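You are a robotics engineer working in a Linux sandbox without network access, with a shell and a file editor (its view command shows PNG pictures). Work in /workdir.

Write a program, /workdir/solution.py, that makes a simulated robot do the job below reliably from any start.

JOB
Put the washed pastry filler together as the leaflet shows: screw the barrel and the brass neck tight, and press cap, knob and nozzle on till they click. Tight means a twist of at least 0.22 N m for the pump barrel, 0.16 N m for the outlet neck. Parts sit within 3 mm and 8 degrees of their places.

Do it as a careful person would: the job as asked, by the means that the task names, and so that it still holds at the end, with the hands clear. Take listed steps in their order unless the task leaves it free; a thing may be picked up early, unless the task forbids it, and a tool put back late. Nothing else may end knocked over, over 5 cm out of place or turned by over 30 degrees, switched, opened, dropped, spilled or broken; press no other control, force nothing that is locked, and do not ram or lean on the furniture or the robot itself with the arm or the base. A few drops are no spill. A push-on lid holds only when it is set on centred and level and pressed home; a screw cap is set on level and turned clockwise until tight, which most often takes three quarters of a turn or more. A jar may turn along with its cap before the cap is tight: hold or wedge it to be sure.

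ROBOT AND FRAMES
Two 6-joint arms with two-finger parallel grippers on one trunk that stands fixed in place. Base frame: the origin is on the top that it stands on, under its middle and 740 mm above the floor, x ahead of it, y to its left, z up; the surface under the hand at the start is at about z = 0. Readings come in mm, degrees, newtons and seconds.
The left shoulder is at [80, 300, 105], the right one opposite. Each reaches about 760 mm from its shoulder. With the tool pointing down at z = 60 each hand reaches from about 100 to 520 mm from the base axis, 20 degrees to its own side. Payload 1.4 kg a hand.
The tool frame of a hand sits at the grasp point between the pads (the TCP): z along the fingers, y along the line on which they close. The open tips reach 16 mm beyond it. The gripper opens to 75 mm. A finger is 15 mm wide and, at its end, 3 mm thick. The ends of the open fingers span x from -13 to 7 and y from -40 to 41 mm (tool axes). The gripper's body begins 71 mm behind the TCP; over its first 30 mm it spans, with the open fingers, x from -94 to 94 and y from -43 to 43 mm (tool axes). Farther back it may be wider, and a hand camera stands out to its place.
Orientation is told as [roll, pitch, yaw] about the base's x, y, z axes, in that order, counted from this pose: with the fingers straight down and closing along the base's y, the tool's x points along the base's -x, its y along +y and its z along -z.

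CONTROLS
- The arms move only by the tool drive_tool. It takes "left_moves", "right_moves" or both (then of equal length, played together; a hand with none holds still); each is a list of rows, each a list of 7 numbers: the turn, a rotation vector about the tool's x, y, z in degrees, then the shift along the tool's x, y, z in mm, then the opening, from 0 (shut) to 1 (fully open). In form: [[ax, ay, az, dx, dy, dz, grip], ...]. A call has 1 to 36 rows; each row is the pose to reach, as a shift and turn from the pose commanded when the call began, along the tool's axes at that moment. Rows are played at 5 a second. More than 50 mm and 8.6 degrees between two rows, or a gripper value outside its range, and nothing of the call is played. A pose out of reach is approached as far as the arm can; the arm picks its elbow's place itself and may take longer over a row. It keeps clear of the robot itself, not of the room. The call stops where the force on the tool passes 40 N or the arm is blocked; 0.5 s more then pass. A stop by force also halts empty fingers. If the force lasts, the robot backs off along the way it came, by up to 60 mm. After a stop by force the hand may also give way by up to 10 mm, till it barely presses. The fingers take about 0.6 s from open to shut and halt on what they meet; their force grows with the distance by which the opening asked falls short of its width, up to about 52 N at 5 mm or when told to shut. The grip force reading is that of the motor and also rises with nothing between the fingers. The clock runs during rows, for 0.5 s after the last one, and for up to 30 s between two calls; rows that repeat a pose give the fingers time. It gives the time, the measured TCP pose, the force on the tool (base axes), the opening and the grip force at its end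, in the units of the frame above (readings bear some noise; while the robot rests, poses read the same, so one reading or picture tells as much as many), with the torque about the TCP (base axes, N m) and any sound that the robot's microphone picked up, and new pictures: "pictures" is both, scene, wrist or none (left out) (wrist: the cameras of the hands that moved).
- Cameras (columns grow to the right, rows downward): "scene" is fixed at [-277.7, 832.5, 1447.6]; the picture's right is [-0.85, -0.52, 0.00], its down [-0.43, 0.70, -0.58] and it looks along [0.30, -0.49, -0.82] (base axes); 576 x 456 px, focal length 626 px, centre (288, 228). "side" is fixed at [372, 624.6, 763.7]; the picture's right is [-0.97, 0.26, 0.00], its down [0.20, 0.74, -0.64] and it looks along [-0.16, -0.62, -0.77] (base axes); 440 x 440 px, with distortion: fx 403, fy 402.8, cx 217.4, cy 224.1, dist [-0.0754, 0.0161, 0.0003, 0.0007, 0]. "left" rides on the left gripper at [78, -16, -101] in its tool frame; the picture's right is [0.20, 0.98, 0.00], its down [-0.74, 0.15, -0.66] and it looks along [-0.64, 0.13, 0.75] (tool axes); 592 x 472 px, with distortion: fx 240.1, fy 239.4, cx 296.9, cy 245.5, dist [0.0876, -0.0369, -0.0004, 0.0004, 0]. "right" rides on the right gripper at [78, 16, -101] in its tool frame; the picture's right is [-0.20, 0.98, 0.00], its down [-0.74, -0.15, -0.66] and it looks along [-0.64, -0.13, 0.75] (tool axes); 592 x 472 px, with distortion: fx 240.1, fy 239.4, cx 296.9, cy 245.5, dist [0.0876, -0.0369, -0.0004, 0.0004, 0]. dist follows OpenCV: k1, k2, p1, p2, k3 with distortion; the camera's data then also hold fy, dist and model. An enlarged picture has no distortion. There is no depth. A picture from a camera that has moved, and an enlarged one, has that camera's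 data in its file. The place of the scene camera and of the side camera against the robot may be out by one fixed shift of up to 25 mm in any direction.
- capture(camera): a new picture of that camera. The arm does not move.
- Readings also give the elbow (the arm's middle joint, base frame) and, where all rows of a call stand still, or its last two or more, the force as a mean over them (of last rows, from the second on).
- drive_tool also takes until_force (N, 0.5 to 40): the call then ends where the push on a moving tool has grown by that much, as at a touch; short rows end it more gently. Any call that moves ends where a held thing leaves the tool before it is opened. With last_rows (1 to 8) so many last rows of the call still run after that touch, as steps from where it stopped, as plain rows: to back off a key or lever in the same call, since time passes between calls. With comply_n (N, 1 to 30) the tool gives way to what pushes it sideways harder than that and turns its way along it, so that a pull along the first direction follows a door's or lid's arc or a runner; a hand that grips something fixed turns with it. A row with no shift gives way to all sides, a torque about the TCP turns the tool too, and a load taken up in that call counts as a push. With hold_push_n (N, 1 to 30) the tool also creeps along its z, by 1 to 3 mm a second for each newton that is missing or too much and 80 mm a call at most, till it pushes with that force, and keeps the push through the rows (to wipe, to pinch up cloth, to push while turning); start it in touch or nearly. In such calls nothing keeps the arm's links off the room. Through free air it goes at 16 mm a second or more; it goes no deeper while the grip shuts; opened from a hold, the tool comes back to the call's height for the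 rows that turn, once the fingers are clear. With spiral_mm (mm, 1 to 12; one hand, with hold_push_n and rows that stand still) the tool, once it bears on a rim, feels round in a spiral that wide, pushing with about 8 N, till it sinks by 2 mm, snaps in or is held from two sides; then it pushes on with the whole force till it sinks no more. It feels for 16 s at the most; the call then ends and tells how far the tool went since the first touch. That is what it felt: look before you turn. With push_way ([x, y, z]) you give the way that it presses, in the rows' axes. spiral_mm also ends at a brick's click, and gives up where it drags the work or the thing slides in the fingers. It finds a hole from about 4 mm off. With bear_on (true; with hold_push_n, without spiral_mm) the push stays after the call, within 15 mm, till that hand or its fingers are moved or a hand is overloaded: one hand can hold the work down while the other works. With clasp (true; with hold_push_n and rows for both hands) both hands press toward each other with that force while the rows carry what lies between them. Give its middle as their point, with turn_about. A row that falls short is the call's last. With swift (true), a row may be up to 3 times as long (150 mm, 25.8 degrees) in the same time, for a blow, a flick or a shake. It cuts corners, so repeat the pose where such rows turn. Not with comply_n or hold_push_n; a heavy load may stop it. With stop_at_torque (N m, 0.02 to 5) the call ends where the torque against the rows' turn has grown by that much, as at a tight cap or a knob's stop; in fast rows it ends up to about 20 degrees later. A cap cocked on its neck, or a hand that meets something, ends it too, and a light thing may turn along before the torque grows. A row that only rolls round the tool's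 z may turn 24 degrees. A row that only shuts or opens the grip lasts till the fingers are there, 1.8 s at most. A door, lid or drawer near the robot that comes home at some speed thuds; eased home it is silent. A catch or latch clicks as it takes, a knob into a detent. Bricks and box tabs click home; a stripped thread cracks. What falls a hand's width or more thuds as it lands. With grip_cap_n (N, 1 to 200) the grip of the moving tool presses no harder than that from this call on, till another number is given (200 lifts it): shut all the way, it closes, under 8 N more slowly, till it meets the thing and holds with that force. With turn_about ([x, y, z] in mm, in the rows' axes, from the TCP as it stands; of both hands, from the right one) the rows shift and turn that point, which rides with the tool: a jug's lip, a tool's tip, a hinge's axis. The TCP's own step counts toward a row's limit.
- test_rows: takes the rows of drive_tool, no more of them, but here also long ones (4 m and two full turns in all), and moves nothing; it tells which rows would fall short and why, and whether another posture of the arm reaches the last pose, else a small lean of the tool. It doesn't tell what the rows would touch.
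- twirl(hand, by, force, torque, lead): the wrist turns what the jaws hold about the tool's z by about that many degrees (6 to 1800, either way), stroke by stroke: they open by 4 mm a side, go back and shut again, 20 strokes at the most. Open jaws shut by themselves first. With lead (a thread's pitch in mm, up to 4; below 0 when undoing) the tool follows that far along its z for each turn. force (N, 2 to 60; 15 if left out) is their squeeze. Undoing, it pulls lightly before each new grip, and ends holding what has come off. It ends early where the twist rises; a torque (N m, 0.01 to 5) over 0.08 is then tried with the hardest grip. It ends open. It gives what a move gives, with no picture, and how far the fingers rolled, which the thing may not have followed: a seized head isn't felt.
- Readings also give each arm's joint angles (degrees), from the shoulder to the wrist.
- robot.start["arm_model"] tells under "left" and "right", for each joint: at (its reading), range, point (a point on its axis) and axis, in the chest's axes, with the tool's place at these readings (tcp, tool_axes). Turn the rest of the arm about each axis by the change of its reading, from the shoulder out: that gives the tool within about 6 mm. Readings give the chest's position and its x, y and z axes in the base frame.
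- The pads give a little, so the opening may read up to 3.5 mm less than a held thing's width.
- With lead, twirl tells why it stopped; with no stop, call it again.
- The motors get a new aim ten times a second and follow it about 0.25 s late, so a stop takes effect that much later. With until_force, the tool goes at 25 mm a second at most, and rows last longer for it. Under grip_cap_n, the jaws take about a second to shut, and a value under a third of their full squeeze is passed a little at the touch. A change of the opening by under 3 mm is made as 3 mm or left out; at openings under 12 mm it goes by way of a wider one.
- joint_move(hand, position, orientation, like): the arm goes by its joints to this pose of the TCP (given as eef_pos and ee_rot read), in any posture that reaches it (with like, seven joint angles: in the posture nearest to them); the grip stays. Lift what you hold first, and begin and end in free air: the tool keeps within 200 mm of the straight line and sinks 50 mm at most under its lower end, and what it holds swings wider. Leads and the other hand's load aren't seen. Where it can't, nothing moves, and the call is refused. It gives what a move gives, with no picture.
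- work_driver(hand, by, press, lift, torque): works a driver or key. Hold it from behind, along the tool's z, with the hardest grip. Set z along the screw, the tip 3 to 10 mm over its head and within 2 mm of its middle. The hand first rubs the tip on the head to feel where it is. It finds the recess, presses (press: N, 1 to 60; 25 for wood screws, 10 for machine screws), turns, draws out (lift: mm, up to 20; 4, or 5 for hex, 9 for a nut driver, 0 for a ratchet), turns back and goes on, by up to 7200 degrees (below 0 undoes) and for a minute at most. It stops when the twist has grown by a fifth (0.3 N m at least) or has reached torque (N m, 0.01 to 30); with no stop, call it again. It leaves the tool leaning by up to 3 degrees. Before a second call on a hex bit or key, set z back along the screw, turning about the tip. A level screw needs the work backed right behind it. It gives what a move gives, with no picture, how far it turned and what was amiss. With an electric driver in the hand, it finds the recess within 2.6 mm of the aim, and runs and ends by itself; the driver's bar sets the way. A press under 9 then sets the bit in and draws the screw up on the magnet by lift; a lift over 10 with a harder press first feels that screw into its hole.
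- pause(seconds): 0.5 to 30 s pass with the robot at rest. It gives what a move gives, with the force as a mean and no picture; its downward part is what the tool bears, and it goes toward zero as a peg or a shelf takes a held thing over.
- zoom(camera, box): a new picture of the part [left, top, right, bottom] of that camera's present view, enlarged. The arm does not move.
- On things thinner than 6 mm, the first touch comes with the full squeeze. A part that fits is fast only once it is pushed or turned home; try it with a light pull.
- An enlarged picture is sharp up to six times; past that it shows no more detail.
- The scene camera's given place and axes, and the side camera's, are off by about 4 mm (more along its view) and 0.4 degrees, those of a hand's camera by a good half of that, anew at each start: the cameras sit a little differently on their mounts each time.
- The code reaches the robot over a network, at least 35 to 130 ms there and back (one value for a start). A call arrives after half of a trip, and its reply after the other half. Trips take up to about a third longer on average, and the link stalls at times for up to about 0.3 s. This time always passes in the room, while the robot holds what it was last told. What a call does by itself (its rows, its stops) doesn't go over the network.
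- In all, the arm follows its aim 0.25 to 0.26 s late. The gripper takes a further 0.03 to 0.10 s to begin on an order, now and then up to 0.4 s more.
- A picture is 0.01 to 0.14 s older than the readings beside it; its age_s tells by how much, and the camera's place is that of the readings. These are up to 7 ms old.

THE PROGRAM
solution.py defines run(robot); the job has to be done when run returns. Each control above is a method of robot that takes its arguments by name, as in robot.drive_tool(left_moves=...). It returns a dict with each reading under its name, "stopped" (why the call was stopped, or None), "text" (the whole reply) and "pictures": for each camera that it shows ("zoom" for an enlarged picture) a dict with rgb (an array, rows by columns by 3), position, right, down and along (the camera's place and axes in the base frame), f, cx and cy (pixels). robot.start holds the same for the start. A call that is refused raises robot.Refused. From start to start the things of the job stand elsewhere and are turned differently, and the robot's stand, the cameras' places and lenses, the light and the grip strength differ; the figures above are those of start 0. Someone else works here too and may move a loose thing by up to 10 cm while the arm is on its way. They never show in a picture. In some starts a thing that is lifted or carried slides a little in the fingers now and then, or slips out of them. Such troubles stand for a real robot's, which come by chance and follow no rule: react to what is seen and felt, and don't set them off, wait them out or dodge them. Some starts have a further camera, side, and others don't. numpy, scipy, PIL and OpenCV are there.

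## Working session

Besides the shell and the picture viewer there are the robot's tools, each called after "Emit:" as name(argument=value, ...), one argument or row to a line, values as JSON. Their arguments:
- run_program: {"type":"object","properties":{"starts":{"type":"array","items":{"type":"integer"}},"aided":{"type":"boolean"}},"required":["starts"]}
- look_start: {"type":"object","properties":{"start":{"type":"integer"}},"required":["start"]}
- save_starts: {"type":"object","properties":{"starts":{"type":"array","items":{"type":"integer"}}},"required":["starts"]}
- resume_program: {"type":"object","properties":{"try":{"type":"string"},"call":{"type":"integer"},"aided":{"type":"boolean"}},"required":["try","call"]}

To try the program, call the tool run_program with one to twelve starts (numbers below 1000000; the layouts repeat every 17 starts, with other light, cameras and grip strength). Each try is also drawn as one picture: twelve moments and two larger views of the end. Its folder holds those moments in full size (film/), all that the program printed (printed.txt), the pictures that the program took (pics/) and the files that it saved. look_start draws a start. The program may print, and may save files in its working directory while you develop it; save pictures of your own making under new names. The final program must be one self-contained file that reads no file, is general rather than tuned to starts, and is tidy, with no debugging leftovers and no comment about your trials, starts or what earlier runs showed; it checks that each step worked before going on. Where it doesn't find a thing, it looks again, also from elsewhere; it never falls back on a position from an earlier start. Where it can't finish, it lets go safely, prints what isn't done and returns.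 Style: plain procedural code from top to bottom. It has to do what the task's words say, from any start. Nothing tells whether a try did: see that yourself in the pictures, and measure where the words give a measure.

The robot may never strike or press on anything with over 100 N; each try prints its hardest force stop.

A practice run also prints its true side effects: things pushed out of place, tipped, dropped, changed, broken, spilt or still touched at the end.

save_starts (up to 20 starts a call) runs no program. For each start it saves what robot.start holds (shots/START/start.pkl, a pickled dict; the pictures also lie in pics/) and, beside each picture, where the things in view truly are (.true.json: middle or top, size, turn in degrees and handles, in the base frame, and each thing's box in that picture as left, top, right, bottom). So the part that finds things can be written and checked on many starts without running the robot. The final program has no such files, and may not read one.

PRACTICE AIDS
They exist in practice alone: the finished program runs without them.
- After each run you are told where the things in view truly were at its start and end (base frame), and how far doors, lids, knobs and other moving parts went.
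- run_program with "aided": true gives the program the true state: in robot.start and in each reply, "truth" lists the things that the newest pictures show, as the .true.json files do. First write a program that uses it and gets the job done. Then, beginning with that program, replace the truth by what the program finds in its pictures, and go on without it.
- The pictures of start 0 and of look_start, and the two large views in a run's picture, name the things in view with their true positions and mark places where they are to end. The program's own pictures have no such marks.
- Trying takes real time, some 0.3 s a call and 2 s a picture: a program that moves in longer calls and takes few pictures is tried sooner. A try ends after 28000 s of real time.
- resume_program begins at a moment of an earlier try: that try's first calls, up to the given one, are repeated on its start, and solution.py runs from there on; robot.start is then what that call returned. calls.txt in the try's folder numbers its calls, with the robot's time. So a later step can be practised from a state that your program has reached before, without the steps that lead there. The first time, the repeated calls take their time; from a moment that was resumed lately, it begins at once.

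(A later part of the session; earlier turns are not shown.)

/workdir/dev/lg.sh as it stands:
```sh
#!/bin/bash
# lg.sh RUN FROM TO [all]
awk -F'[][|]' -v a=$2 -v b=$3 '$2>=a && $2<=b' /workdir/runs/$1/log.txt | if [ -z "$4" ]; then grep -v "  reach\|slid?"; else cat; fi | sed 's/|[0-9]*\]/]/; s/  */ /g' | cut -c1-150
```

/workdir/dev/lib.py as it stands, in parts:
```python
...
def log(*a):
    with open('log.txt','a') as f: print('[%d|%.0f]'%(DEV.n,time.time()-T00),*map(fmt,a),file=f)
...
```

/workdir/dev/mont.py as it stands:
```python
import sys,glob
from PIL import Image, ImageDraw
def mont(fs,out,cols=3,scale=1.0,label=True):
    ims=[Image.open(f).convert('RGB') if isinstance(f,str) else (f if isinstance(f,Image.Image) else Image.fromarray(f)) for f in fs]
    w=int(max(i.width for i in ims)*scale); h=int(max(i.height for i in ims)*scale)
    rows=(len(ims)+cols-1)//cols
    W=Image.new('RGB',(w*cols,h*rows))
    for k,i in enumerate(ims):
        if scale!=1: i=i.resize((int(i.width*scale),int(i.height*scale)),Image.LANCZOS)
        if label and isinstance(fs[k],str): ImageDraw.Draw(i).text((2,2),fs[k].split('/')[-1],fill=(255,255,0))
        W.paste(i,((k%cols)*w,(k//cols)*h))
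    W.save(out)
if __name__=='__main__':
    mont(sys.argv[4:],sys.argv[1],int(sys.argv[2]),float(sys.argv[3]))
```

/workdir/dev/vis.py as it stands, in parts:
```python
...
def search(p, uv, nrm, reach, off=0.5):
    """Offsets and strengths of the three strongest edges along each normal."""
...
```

View /tmp/m2.png

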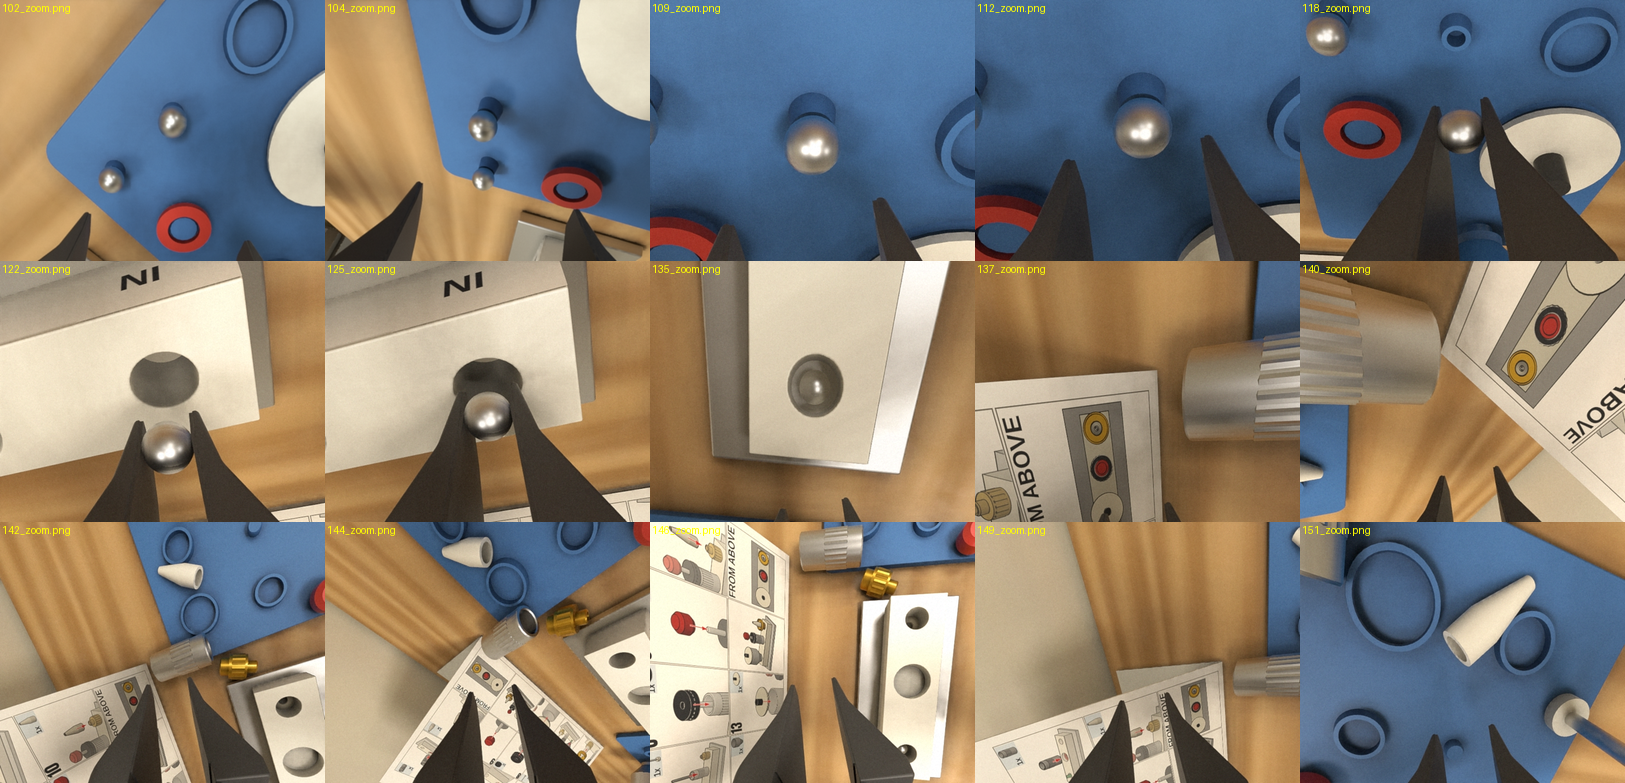

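```bash
cd /workdir; dev/lg.sh 041_start118 586 643 all | cut -c1-170 | head -70; echo; dev/lg.sh 041_start121 765 950 | grep -v "== CP\|see " | cut -c1-110; cd runs/041_start118/ov; python3 /workdir/dev/mont.py /tmp/m2.png 3 0.95 $(ls *nozzle.jpg | awk -F_ '$1>594' | head -6)
```

```text
[586] reach [-0.6 -1.0 -1.1]
[587] reach [0.00 -0.05 -0.19]
[587] close nozzle [0.16 0.03 0.12 0.13 -0.02 0.27]
[588] gap 20.80 23.00
[590] slid? [0.27 0.29 0.04 0.02 0.01 0.17 0.10 0.05 0.10]
[590] see nozzle (0.27 0.80 0.11 [-0.30 -0.05 -0.45 -0.42 0.39 0.02]) 0 [-0.3 -0. 1.5] tilt 101/101
[590] see nozzle (0.27 0.80 0.04 [-0.27 -0.03 -0.59 -0.43 0.45 0.02]) 0 [-0.3 -0. 1.5] tilt 101/101
[593] reach [1.5 -0.8 -0.1]
[594] reach [1.1 -0.9 -1.4]
[595] reach [0.6 -0.7 -1.2]
[596] slid? [0.48 0.46 0.45 0.09 0.08 0.25 0.19 0.08 0.09]
[596] see nozzle (0.48 0.81 0.09 [-0.63 -0.22 0.87 -0.32 -0.17 -0.05]) 1 [0.5 0.1 2.9] tilt 1/1
[596] over seat [-2.3 -0.6 -1.2 -0.3 0.4 -0.3]
[597] reach [-0.66 -0.90 -0.87]
[598] reach [-0.7 0.4 -1.1]
[599] reach [-0.7 0.5 -1.4]
[600] slid? [0.45 0.44 0.25 0.07 0.07 0.32 0.15 0.09 0.09]
[600] see nozzle (0.45 0.81 0.06 [-0.06 -0.10 0.11 -0.05 0.01 -0.02]) 2 [1.5 0.7 2.2] tilt 0/1
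[600] over seat [-0.5 0.8 -1.9 0.4 0.2 -0.0]
[601] reach [-0.69 -0.04 -0.72]
[602] reach [-0.2 0.2 -1.1]
[603] reach [0.62 -0.01 -0.48]
[603] == CP 603 nozzle held 156
[605] slid? [0.47 0.46 0.44 0.08 0.05 0.39 0.16 0.10 0.08]
[605] see nozzle (0.47 0.81 0.00 [-0.01 -0.01 0.04 -0.00 -0.03 -0.00]) 2 [1.2 0.4 2.2] tilt 2/2
[605] depth -1.12 [-3.7 -8.3 7.3] [-0.37 0.06 0.08 0.05 -0.32 -0.14]
[607] slid? [0.47 0.46 0.45 0.08 0.04 0.35 0.15 0.11 0.09]
[607] see nozzle (0.47 0.81 0.01 [-0.02 -0.04 0.03 -0.02 0.01 -0.00]) 2 [1.6 0.1 3.2] tilt 2/2
[607] depth -1.12 [0.9 -4.4 6.6] [-0.37 0.00 -0.06 -0.15 -0.41 -0.02]
[609] slid? [0.45 0.44 0.25 0.08 0.04 0.33 0.13 0.10 0.09]
[609] see nozzle (0.45 0.81 0.00 [0.00 -0.00 0.02 0.02 0.01 -0.00]) 2 [0.7 0.3 2.6] tilt 2/1
[609] depth 1.49 [-2.0 -2.2 5.6] [-0.29 0.09 0.03 0.12 -0.21 -0.06]
[610] reach [-0.26 -0.28 0.41]
[611] slid? [0.46 0.45 0.43 0.07 0.07 0.26 0.15 0.10 0.08]
[611] see nozzle (0.46 0.81 0.00 [0.03 -0.00 0.01 0.00 -0.03 0.00]) 2 [1. 0.1 2.5] tilt 1/0
[611] over seat [-0.36 0.06 0.44 0.10 -0.75 -0.30]
[612] reach [0.6 -0.4 2.9]
[613] reach [0.6 -0.5 2.5]
[614] reach [-0.67 0.71 -0.15]
[615] reach [-0.73 0.71 -0.06]
[615] == CP 615 nozzle held 156
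[617] slid? [0.47 0.46 0.44 0.07 0.07 0.34 0.13 0.10 0.08]
[617] see nozzle (0.47 0.81 0.01 [-0.03 -0.01 0.01 0.00 0.04 -0.00]) 2 [1. 0.5 3. ] tilt 2/1
[617] depth -0.95 [-8.1 -11.1 11.2] [-0.36 -0.02 -0.00 0.11 -0.32 0.13]
[619] slid? [0.46 0.45 0.43 0.06 0.06 0.34 0.14 0.10 0.09]
[619] see nozzle (0.46 0.81 0.00 [0.01 0.01 0.03 0.00 0.01 0.00]) 2 [1.2 0.4 3.2] tilt 2/1
[619] depth -1.18 [-5.0 -7.4 10.1] [-0.36 -0.13 -0.02 -0.07 -0.38 0.18]
[621] slid? [0.45 0.44 0.25 0.10 0.06 0.33 0.14 0.09 0.09]
[621] see nozzle (0.45 0.81 0.00 [-0.02 -0.00 0.00 0.02 0.03 -0.00]) 2 [1.5 0.3 3.3] tilt 1/1
[621] depth 1.79 [-0.5 -2.4 5.5] [-0.16 -0.03 -0.02 0.18 -0.04 0.02]
[622] reach [0.75 -0.80 0.83]
[623] slid? [0.49 0.48 0.47 0.09 0.07 0.25 0.14 0.11 0.15]
[623] see nozzle (0.49 0.81 0.03 [0.01 0.05 -0.08 0.06 0.05 0.00]) 2 [0.7 0.1 2.9] tilt 0/0
[623] over seat [0.07 -0.77 0.82 -0.13 -0.18 -0.10]
[624] reach [-0.7 0.6 2.0]
[625] slid? [0.47 0.46 0.45 0.09 0.05 0.26 0.17 0.10 0.09]
[625] see nozzle (0.47 0.81 0.00 [0.01 -0.01 -0.03 -0.02 -0.01 0.00]) 2 [0.8 0.7 2.9] tilt 0/0
[625] over seat [0.3 1.0 1.9 0.0 -0.2 -0.0]
[626] reach [0.23 0.24 -0.44]
[626] == CP 626 nozzle held 156
[628] slid? [0.48 0.47 0.45 0.08 0.04 0.35 0.16 0.10 0.08]
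[628] see nozzle (0.48 0.81 0.01 [-0.01 -0.01 0.06 0.00 -0.01 -0.00]) 2 [1.2 0.4 2.2] tilt 2/2
[628] depth -1.13 [-3.6 -5.7 9.1] [-0.35 -0.01 -0.00 0.16 -0.18 -0.08]
[630] slid? [0.47 0.46 0.45 0.09 0.04 0.24 0.15 0.11 0.08]
[630] see nozzle (0.47 0.81 0.00 [-0.02 -0.01 0.02 0.01 0.00 -0.00]) 2 [1.3 0.1 2.3] tilt 3/2
[630] depth -1.26 [0.5 -6.7 9.9] [-0.31 -0.06 0.01 -0.31 -0.44 0.13]
[632] slid? [0.46 0.45 0.10 0.11 0.06 0.36 0.16 0.11 0.09]
[632] see nozzle (0.46 0.81 0.00 [-0.04 -0.00 -0.03 -0.00 0.09 0.00]) 2 [1.4 0.4 2.3] tilt 1/1
[632] depth 1.82 [-3.8 -5.3 7.6] [-0.21 0.03 0.04 0.08 -0.08 0.10]
[633] reach [0.35 -0.61 0.03]

[765] true 142.66 [346 -97 154] yaw -117 tilt 0 (142.00 167.00)
[765] DONE knob
[769] inspect nozzle [449.4 -399.9 25.6] [-7.8 4.6 0.8] tilt 100/101
[769] plan nozzle right lean -114 G [-9.6 0.0 6.6] first 24.58 last inf onward 51.59 48
[782] close nozzle [-1.9 0.4 -0.4 0.4 -0.2 -0.2]
[783] gap 21.60 23.00
[785] set down [150.9 -60.9 15.1] 0 51.65
[788] base? 0.19
[799] inspect nozzle [170.0 -80.0 9.9] [ 0.6 0.5 -0.6] tilt 101/101
[799] plan nozzle right lean 58 G [8.8 0.0 18.7] first 14.30 last 12.92 onward 12.92 0
[807] close nozzle [-0.42 -0.45 -0.10 0.21 -0.28 -0.33]
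[808] gap 20.70 23.00
[814] over seat [-0.4 -1.6 -0.9 -0.4 -0.4 -0.1]
[817] over seat [0.08 0.06 -0.61 0.12 -0.31 -0.36]
[823] depth -1.24 [-0.7 -0.4 4.3] [-0.27 -0.20 0.06 0.05 -0.20 -0.15]
[825] depth -1.26 [-0.7 -0.5 5.7] [-0.20 -0.16 -0.01 0.02 -0.35 -0.06]
[827] depth -0.22 [0.9 0.4 1.7] [0.15 -0.05 0.11 -0.03 -0.15 -0.10]
[831] over seat [0.30 -0.37 0.36 0.58 -0.16 -0.08]
[837] depth -1.43 [-0.1 -1.9 5.7] [-0.08 -0.03 -0.02 -0.00 -0.29 0.07]
[839] depth -1.41 [-2.0 2.1 5.2] [-0.02 -0.04 -0.14 0.06 -0.37 0.08]
[841] depth -1.13 [-3.1 0.9 4.7] [-0.19 -0.09 0.03 0.03 -0.17 0.14]
[844] over seat [-0.6 -0.2 2.0 0.7 -0.3 -0.4]
[846] over seat [-0.22 -0.65 0.65 -0.20 0.08 -0.22]
[851] depth -0.35 [-3.0 2.7 3.3] [-0.05 -0.12 -0.05 0.01 -0.23 -0.01]
[853] depth -0.34 [0.2 3.2 3.8] [0.11 -0.13 -0.02 -0.01 -0.41 0.04]
[855] depth -0.39 [-1.8 2.5 4.0] [0.09 -0.10 0.03 0.09 -0.17 -0.02]
[858] over seat [0.5 0.0 1.1 0.2 -0.3 0.0]
[862] depth -1.07 [-1.2 -1.3 5.9] [-0.21 -0.15 0.01 0.08 -0.27 0.09]
[864] depth -1.17 [0.1 0.1 4.8] [-0.17 -0.16 -0.09 0.11 -0.36 0.06]
[866] depth -1.04 [0.5 -0.6 5.4] [-0.09 -0.06 -0.03 0.11 -0.12 0.06]
[867] set down [130.6 127.0 15.0] 0 3.92
[879] inspect nozzle [130.0 100.0 9.8] [ 0.9 -0.2 1. ] tilt 99/101
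[879] plan nozzle right lean 58 G [8.8 0.0 18.7] first 17.13 last 12.92 onward 12.92 0
[891] close nozzle [-0.63 0.53 0.35 -0.06 0.01 0.01]
[892] gap 20.60 23.00
[898] over seat [-0.3 -0.7 -1.1 -0.3 -0.2 -0.4]
[901] over seat [-1.4 -1.0 -0.9 -0.3 0.3 -0.3]
[907] depth -1.29 [-0.9 -1.0 5.4] [-0.26 -0.12 0.02 0.02 -0.23 -0.08]
[909] depth -1.22 [-1.9 1.9 5.4] [-0.12 -0.06 -0.06 0.08 -0.43 -0.03]
[911] depth -1.35 [0.3 0.4 5.0] [-0.16 -0.10 0.06 0.06 -0.19 -0.04]
[916] over seat [-0.69 -0.85 0.10 -0.31 0.42 -0.09]
[921] depth 2.42 [-2.2 1.0 4.0] [0.03 0.04 0.01 -0.06 -0.22 0.08]
[923] depth 3.30 [0.7 1.9 3.4] [0.13 -0.02 -0.05 0.02 -0.34 0.02]
[924] down 79.72 [-1.1 -1.7 5.3]
[925] press 10 [2.1 -0.9 9.2] [-0.9 3.3 2.6]
[926] press 18 [-1.0 1.9 12.0] [-0.1 2.3 1.8]
[927] HEARD snap
[927] press 25 [0.4 5.8 12.9] [-0.3 1.8 -2.3]
[932] true 77.41 [ 345 -170 100] yaw -75 tilt 1 (72.00 128.00)
[932] stroke right 10.00 105 [1.4 -2.5 26.7]
[942] press 10 [1.0 0.3 15.2] [-0.77 0.59 -0.78]
[943] press 18 [-0.6 1.1 23.4] [-1.7 -0.0 -2.9]
[944] press 25 [-1.7 0.8 25.4] [-1.8 -0.1 -6.3]
[945] press 32 [-0.8 0.3 32.9] [-2.2 -0.5 -7.1]
[950] true 73.69 [ 345 -170 100] yaw -76 tilt 0 (72.00 127.00)
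[950] DONE nozzle
```

View /tmp/m2.png

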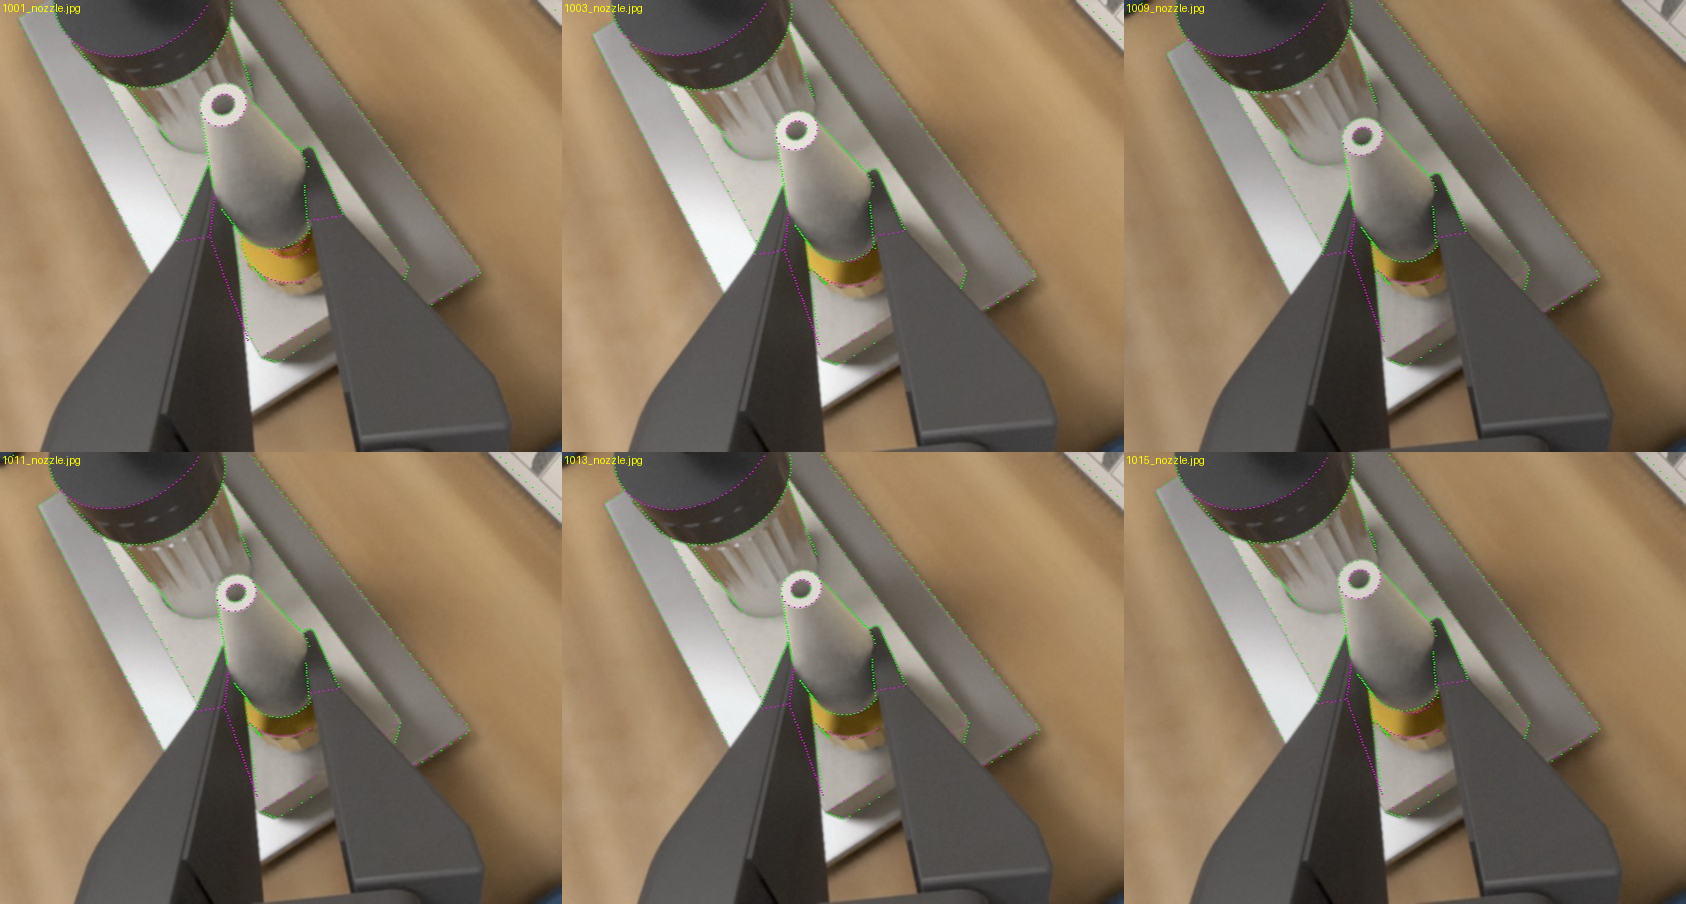

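```bash
cd /workdir; cat > /tmp/st.py <<'E'
import glob,re,sys,collections,numpy as np
num=lambda s:[float(v) for v in s.split()]
rows=collections.defaultdict(list)
for f in sorted(glob.glob('runs/0[234][0-9]_*/log.txt')):
    run=f.split('/')[1]
    if run[:3] not in ('026','029','031','035','036','038','041'): continue
    name=lean=None; cur=None; err=None
    for l in open(f):
        l=l.split('] ',1)[-1]
        m=re.match(r'plan (\S+(?: 2)?) (\w+) lean (-?\d+)',l)
        if m: name,lean=m.group(1),int(m.group(3)); cur=None
        m=re.search(r'see (\w+) .*\) \d+ \[([^\]]*)\] tilt',l)
        if m: err=num(m.group(2))
        if ' held ' in l:
            if cur is None: cur=[]; rows[name].append((run,lean,cur))
            cur.append([])
        m=re.match(r'\s*depth (\S+)',l)
        if m and cur: cur[-1].append((float(m.group(1)),err))
for name in sys.argv[1:]:
    print('==',name,len(rows[name]))
    E=collections.defaultdict(list)
    for run,lean,goes in rows[name]:
        for g in goes[:1]:
            if g and g[0][1]: E[lean].append(g[0][1]+[g[0][0],len(goes)])
    for lean in sorted(E): a=np.array(E[lean]); print('  lean',lean,len(a),'err mean',a[:,:3].mean(0).round(1),'sd',a[:,:3].std(0).round(1),'first depth med %.1f'%np.median(a[:,3]),'first ok %.2f'%(a[:,3]>2.7).mean(),'goes %.2f'%a[:,4].mean())
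    n=0
    for run,lean,goes in rows[name]:
        if len(goes)>(2 if name=='cap' else 1) and n<14: n+=1; print('   ',run,lean,' | '.join(' '.join('%.1f(%.1f)'%(d,d+e[2]) for d,e in g) for g in goes))
E
python3 /tmp/st.py nozzle knob cap neck barrel collar piston cage hopper cover | cut -c1-220
```

```text
== nozzle 76
  lean -58 2 err mean [-0.6  0.6  0.6] sd [0.2 0.2 0.4] first depth med 3.7 first ok 1.00 goes 1.00
  lean 51 10 err mean [0.1 0.2 1.8] sd [0.6 0.3 0.3] first depth med 2.6 first ok 0.40 goes 1.10
  lean 58 63 err mean [0.3 0.1 2.2] sd [1.4 0.7 0.7] first depth med 0.4 first ok 0.13 goes 2.11
    026_start37 51 0.6(2.2) 0.6(2.3) -0.8(0.3) | 3.5(5.3)
    026_start44 58 -1.1(0.2) -4.7(0.2) -4.5(1.2) | 2.2(3.2) 5.8(6.2)
    029_start51 58 -0.2(2.2) -0.0(2.2) -1.6(0.2) | -0.0(2.3) -0.0(2.2) 0.1(2.2) | -0.0(2.2) -0.0(2.2) -1.5(0.2) | 3.0(5.2)
    029_start62 58 -1.0(-0.3) -0.9(-0.2) -0.9(-0.2) | -1.2(-0.2) -1.2(-0.2) -1.2(-0.3) | -1.3(-0.3) -1.2(-0.2) -1.8(-0.2) | -0.3(1.8) -0.6(1.8) 1.6(3.8)
    029_start62 58 -1.6(-0.3) -1.4(-0.3) -1.4(-0.2) | -2.0(-0.2) -1.4(-0.2) -2.1(-0.3) | -1.5(-0.2) -1.0(-0.2) -2.1(-0.2) | 1.4(3.8) 3.0(5.8)
    029_start64 58 -1.1(2.1) 2.4(5.1) 1.7(4.1) | -1.9(1.1) -1.4(2.0) -2.0(1.1) | -1.3(2.1) -1.5(2.0) -2.3(1.1) | -1.7(1.1) -1.3(2.1) -1.8(1.1)
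    029_start64 58 -1.2(2.0) -1.6(2.0) 1.2(4.0) | -2.8(0.0) -3.0(0.0) 1.2(4.0) | -2.2(1.0) -2.2(1.1) 1.2(4.1) | -3.2(-0.0) -3.2(0.1) 1.0(4.0)
    029_start64 58 -0.0(3.0) 2.5(6.0) -1.7(1.0) | -2.3(1.1) -2.5(1.0) -2.1(1.0) | 1.1(4.0) 3.6(7.0)
    029_start65 58 -1.9(1.1) -1.1(2.2) -1.3(2.2) | -2.8(0.1) -2.9(0.1) -1.4(2.2) | -2.3(1.1) -2.3(1.1) 1.1(4.1) | -3.1(0.1) -3.1(0.1) -1.6(2.1)
    029_start65 58 -2.2(1.2) -1.7(2.1) -2.9(0.1) | -2.1(1.1) -1.5(2.1) -1.8(2.1) | -2.1(1.2) -1.7(2.1) 0.8(4.2) | -3.0(0.2) -3.2(0.1) -2.9(0.1)
    029_start65 58 -1.7(2.2) -1.7(2.1) -0.4(3.1) | -3.1(0.2) -3.2(0.1) -1.9(1.2) | -1.5(2.2) -1.5(2.1) -3.0(0.1) | -1.9(1.2) -1.8(2.1) -2.9(0.2)
    029_start65 58 -1.6(2.2) -1.4(2.2) -1.5(2.1) | -3.0(0.1) -3.0(0.2) -2.0(1.2) | 1.4(5.2) 3.8(7.2)
    031_start70 58 0.4(2.1) 0.4(2.2) 1.4(3.2) | 0.2(2.1) 0.2(2.2) 1.6(3.2) | 1.6(3.2) 3.5(5.2)
    031_start78 58 0.4(2.1) 0.1(2.1) 2.5(4.1) | -1.1(0.2) -1.4(0.1) -1.1(0.1) | 2.9(4.2)
== knob 63
  lean -37 3 err mean [0.1 0.8 0.5] sd [0.2 0.3 0.2] first depth med 7.8 first ok 1.00 goes 1.00
  lean -30 25 err mean [-0.1  0.5  0.5] sd [0.4 0.5 0.4] first depth med 7.5 first ok 0.84 goes 1.08
  lean -20 21 err mean [0.  0.2 0.4] sd [0.4 0.5 0.4] first depth med 7.2 first ok 0.81 goes 1.14
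  lean 44 10 err mean [-0.7  0.7  1.2] sd [0.6 0.4 0.6] first depth med 6.5 first ok 0.90 goes 1.00
  lean 51 1 err mean [-0.5  0.4  0. ] sd [0. 0. 0.] first depth med 7.2 first ok 1.00 goes 1.00
  lean 58 1 err mean [-0.3  0.4  1.4] sd [0. 0. 0.] first depth med 6.6 first ok 1.00 goes 1.00
    029_start64 -30 -1.9(-0.9) -1.8(-1.0) -2.1(-0.9) | 9.6(10.1)
    035_start86 -20 -21.4(-20.7) -21.4(-20.7) -21.4(-20.7) | -21.3(-20.7) -21.3(-20.7) -21.3(-20.7) | -21.2(-20.7) -21.2(-20.7) -21.2(-20.7) | -21.2(-20.8) -21.2(-20.7) -21.2(-20.8)
    038_start109 -30 -1.9(-0.8) -1.8(-0.7) -1.9(-0.8) | 8.8(9.2)
== cap 61
  lean -20 18 err mean [-0.   0.4  0.4] sd [0.4 0.6 0.7] first depth med 8.0 first ok 1.00 goes 1.83
  lean -10 12 err mean [-0.2  0.5  0.2] sd [0.2 0.4 0.3] first depth med 6.9 first ok 1.00 goes 1.75
  lean 10 2 err mean [-0.8  0.9  0.2] sd [0.2 0.3 0.2] first depth med 5.9 first ok 1.00 goes 2.00
  lean 20 25 err mean [0.1 0.7 0.4] sd [0.6 0.5 0.4] first depth med 6.3 first ok 0.96 goes 1.84
  lean 30 1 err mean [0.3 0.6 0.3] sd [0. 0. 0.] first depth med 7.0 first ok 1.00 goes 1.00
  lean 37 2 err mean [0.  0.4 0.5] sd [0.  0.5 0.6] first depth med 7.2 first ok 1.00 goes 2.00
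  lean 44 1 err mean [0.3 0.3 0. ] sd [0. 0. 0.] first depth med 5.3 first ok 1.00 goes 2.00
== neck 69
  lean -58 15 err mean [-0.5  0.9 -0.3] sd [0.4 0.5 0.2] first depth med 4.9 first ok 0.87 goes 1.07
  lean -10 1 err mean [ 0.5  0.2 -0.1] sd [0. 0. 0.] first depth med 4.5 first ok 1.00 goes 1.00
  lean 37 2 err mean [-0.2  0.   1. ] sd [0.  0.  0.1] first depth med 3.5 first ok 1.00 goes 1.00
  lean 44 29 err mean [-0.3  0.   0.5] sd [1.  0.3 0.6] first depth med 3.9 first ok 0.90 goes 1.03
  lean 51 13 err mean [-0.3  0.   0.3] sd [0.6 0.2 0.5] first depth med 4.0 first ok 0.69 goes 1.31
  lean 58 3 err mean [-0.3 -0.1  0.1] sd [0.4 0.4 0.2] first depth med 4.3 first ok 0.67 goes 1.33
    026_start38 51 -0.6(0.4) -0.0(0.5) -0.7(0.4) | 0.1(0.5) -0.0(0.5) -0.1(0.5) | -0.0(0.5) -0.1(0.4) -0.3(-0.5) | 0.1(0.4) 0.0(0.4) 0.1(0.5)
    026_start45 -58 0.5(0.5) 0.7(0.5) -0.1(0.5) | 4.8(4.6)
    029_start56 58 -0.5(-0.5) -1.4(0.5) -0.5(0.6) | 5.0(4.6)
    029_start58 51 0.1(0.7) 0.1(0.7) -0.0(0.7) | 4.7(4.7)
    038_start101 44 -0.7(-0.5) -0.4(-0.4) -0.6(0.5) | 4.0(4.6)
== barrel 64
  lean -58 24 err mean [-0.5  0.4  0.5] sd [0.6 0.5 0.5] first depth med 4.7 first ok 0.92 goes 1.04
  lean -30 3 err mean [-0.   0.1  0.9] sd [0.9 0.4 0.5] first depth med 4.0 first ok 0.67 goes 1.33
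  lean -20 6 err mean [-0.   0.6  0.6] sd [0.5 0.2 0.2] first depth med 4.9 first ok 1.00 goes 1.00
  lean 37 3 err mean [ 0.2  0.1 -0.1] sd [0.  0.2 0.4] first depth med 5.3 first ok 0.67 goes 1.33
  lean 44 20 err mean [-0.2  0.3 -0.3] sd [0.5 0.4 0.8] first depth med 5.4 first ok 0.65 goes 1.20
  lean 51 5 err mean [ 0.9  0.5 -0.6] sd [0.7 0.3 0.4] first depth med 5.7 first ok 0.60 goes 1.40
  lean 58 1 err mean [-0.1  0.2 -1.2] sd [0. 0. 0.] first depth med 5.8 first ok 1.00 goes 1.00
    026_start44 -30 0.2(0.6) 0.4(0.6) 0.3(-0.5) | 5.4(5.6)
    026_start46 -58 -0.1(0.5) 0.7(1.6) -0.9(-0.4) | 4.3(5.5)
    029_start54 44 0.2(0.7) 0.4(0.6) 0.6(0.7) | 5.3(4.6)
    029_start58 44 0.9(-0.3) 0.9(0.7) 0.6(0.7) | 4.8(5.7)
    036_start83 44 2.6(1.5) 2.6(1.6) 1.1(0.6) | 6.0(5.6)
    036_start84 37 0.2(-0.5) 0.5(-0.4) 0.6(0.5) | 5.6(5.6)
    038_start102 44 0.7(0.6) 0.9(0.6) 0.7(0.6) | 5.5(5.6)
    041_start115 51 0.5(-0.5) 0.5(-0.5) 0.8(0.4) | 0.6(-0.5) 0.6(0.5) 0.9(0.6) | 5.6(5.5)
== collar 59
  lean -30 5 err mean [ 0.8 -0.4  1.4] sd [0.5 0.3 0.3] first depth med 7.7 first ok 1.00 goes 1.00
  lean -20 5 err mean [0.5 0.1 1. ] sd [0.5 0.3 0.3] first depth med 7.0 first ok 1.00 goes 1.00
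  lean -10 7 err mean [0.3 0.6 0. ] sd [0.3 0.3 0.4] first depth med 7.4 first ok 1.00 goes 1.00
  lean 10 20 err mean [0.6 0.1 0.9] sd [0.5 0.3 0.5] first depth med 7.2 first ok 1.00 goes 1.00
  lean 20 20 err mean [0.2 0.2 0.9] sd [0.4 0.4 0.4] first depth med 6.6 first ok 0.95 goes 1.00
  lean 30 2 err mean [ 0.3 -0.1  1.2] sd [0.3 0.3 0.2] first depth med 7.8 first ok 1.00 goes 1.00
== piston 64
  lean -51 4 err mean [3.4 2.  0.9] sd [1.7 0.2 0.4] first depth med 2.8 first ok 0.50 goes 1.50
  lean -44 4 err mean [0.  1.1 0.1] sd [0.4 0.8 0.5] first depth med 8.0 first ok 0.75 goes 1.50
  lean -37 9 err mean [-0.   0.6  1.3] sd [0.5 0.3 0.6] first depth med 7.8 first ok 1.00 goes 1.00
  lean -30 40 err mean [ 0.2 -0.1  1.4] sd [0.5 0.4 0.5] first depth med 7.4 first ok 0.97 goes 1.02
  lean 58 5 err mean [0.2 0.7 0.2] sd [0.4 0.4 1.1] first depth med 5.7 first ok 1.00 goes 1.00
    026_start43 -44 -0.6(-0.5) -0.2(0.2) -1.0(-0.9) | 0.5(-0.1) 0.3(-0.2) 0.5(-0.3) | 1.1(-0.2) 3.3(0.8)
    029_start62 -30 -3.7(-0.5) -3.5(-0.5) -3.7(-0.5) | 6.9(9.5)
    029_start64 -51 -0.7(-0.2) -0.7(-0.2) -0.6(-0.3) | 0.0(-0.3) -0.0(-0.2) 4.8(3.8)
    036_start98 -51 -1.1(-0.3) -1.3(-0.3) -0.9(-0.3) | 4.4(3.7)
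== cage 72
  lean -30 3 err mean [-0.2  0.2  2. ] sd [0.5 0.3 0.2] first depth med 5.8 first ok 0.67 goes 1.33
  lean -20 2 err mean [0.2 0.6 1.4] sd [0.1 0.2 0.2] first depth med 5.2 first ok 1.00 goes 1.00
  lean -10 17 err mean [0.1 0.5 0.8] sd [0.3 0.4 0.2] first depth med 6.2 first ok 0.94 goes 1.00
  lean 0 24 err mean [0.1 0.6 0.7] sd [0.5 0.4 0.5] first depth med 6.2 first ok 0.79 goes 1.17
  lean 10 7 err mean [0.5 0.2 1.1] sd [0.9 0.5 0.6] first depth med 5.6 first ok 0.86 goes 1.43
  lean 37 1 err mean [0.1 0.  2.1] sd [0. 0. 0.] first depth med 6.0 first ok 1.00 goes 1.00
  lean 51 4 err mean [-0.6  2.3  1.4] sd [0.8 0.4 0.5] first depth med 1.6 first ok 0.50 goes 1.75
  lean 58 13 err mean [-3.4  7.4  1.2] sd [ 8.3 14.1  1.2] first depth med 4.1 first ok 0.69 goes 1.38
    026_start39 0 -0.2(0.0) -0.3(0.0) -0.2(0.1) | -0.2(0.1) -0.1(0.0) -0.1(0.0) | -0.2(0.1) -0.2(0.0) -0.1(0.1) | 5.7(6.0)
    029_start55 58 -0.2(0.0) 1.3(0.0) 0.0(0.0) | 0.3(0.0) 1.4(0.0) -0.1(-0.0) | 0.1(0.0) 1.5(0.1) 0.3(0.0) | 0.3(-0.0) 1.3(-0.0) 0.1(-0.0)
    036_start96 58 -3.3(0.1) -2.5(0.1) -2.5(0.1) | -1.1(1.1) | 
    036_start98 -30 -1.7(0.1) -1.6(0.1) -1.5(0.1) | 5.5(7.1)
    038_start103 0 -0.6(0.1) -0.6(0.0) -0.6(0.0) | 6.6(7.1)
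    038_start106 51 -1.6(0.1) -1.7(0.0) -1.3(0.0) | -1.2(0.1) -1.4(0.1) -1.4(0.1) | -1.1(1.0) -1.1(1.0) -1.5(0.0) | 2.5(0.0) 2.5(-0.0) 2.7(0.0)
    038_start110 10 1.1(2.1) 1.1(2.1) 1.4(2.0) | 1.4(2.0) 1.4(2.0) 1.8(2.1) | 1.2(2.0) 1.1(2.1) 1.4(2.1) | 1.1(2.1) 1.3(2.1) 1.2(2.1)
== hopper 59
  lean -30 59 err mean [-0.5 -0.2  0.9] sd [0.4 0.5 0.4] first depth med 6.5 first ok 0.95 goes 1.12
    026_start38 -30 -1.9(-0.4) -1.9(-0.5) -1.8(-0.4) | -1.7(-0.4) -1.7(-0.4) -1.8(-0.4) | 7.3(8.6)
    029_start64 -30 -19.1(-17.1) -19.1(-17.1) -19.2(-17.0) | -19.2(-17.0) -19.2(-17.1) -8.9(-7.1) | 6.2(8.0)
    036_start84 -30 -1.3(0.1) -1.3(0.1) -1.1(0.2) | -1.2(0.2) -1.3(0.2) -1.2(0.1) | -1.2(0.2) -1.3(0.2) -1.3(0.1) | 9.5(11.2)
== cover 58
  lean -30 3 err mean [1.6 1.1 0.6] sd [0.3 0.2 0.2] first depth med 6.2 first ok 1.00 goes 1.00
  lean -20 40 err mean [0.3 1.8 0.2] sd [0.7 0.5 0.3] first depth med 5.4 first ok 0.65 goes 1.05
  lean -10 15 err mean [-0.1  1.4  0.1] sd [0.6 0.4 1.4] first depth med 5.8 first ok 0.73 goes 1.27
    029_start58 -20 0.3(0.0) 1.4(1.0) 0.9(1.0) | 2.2(2.0) 5.6(6.0)
    029_start62 -20 -0.9(0.6) -0.7(0.7) -0.4(0.6) | 6.5(6.7)
    031_start68 -10 2.3(1.8) 2.3(1.8) 2.3(1.8) | 7.0(6.8)
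    035_start89 -10 1.8(6.8) 2.1(6.9) 1.9(6.8) | 1.4(6.8) 1.2(6.9) 0.3(6.9) | -2.8(1.7) -2.5(1.8) -2.7(1.7) | 2.2(6.8) 2.9(6.8)
```

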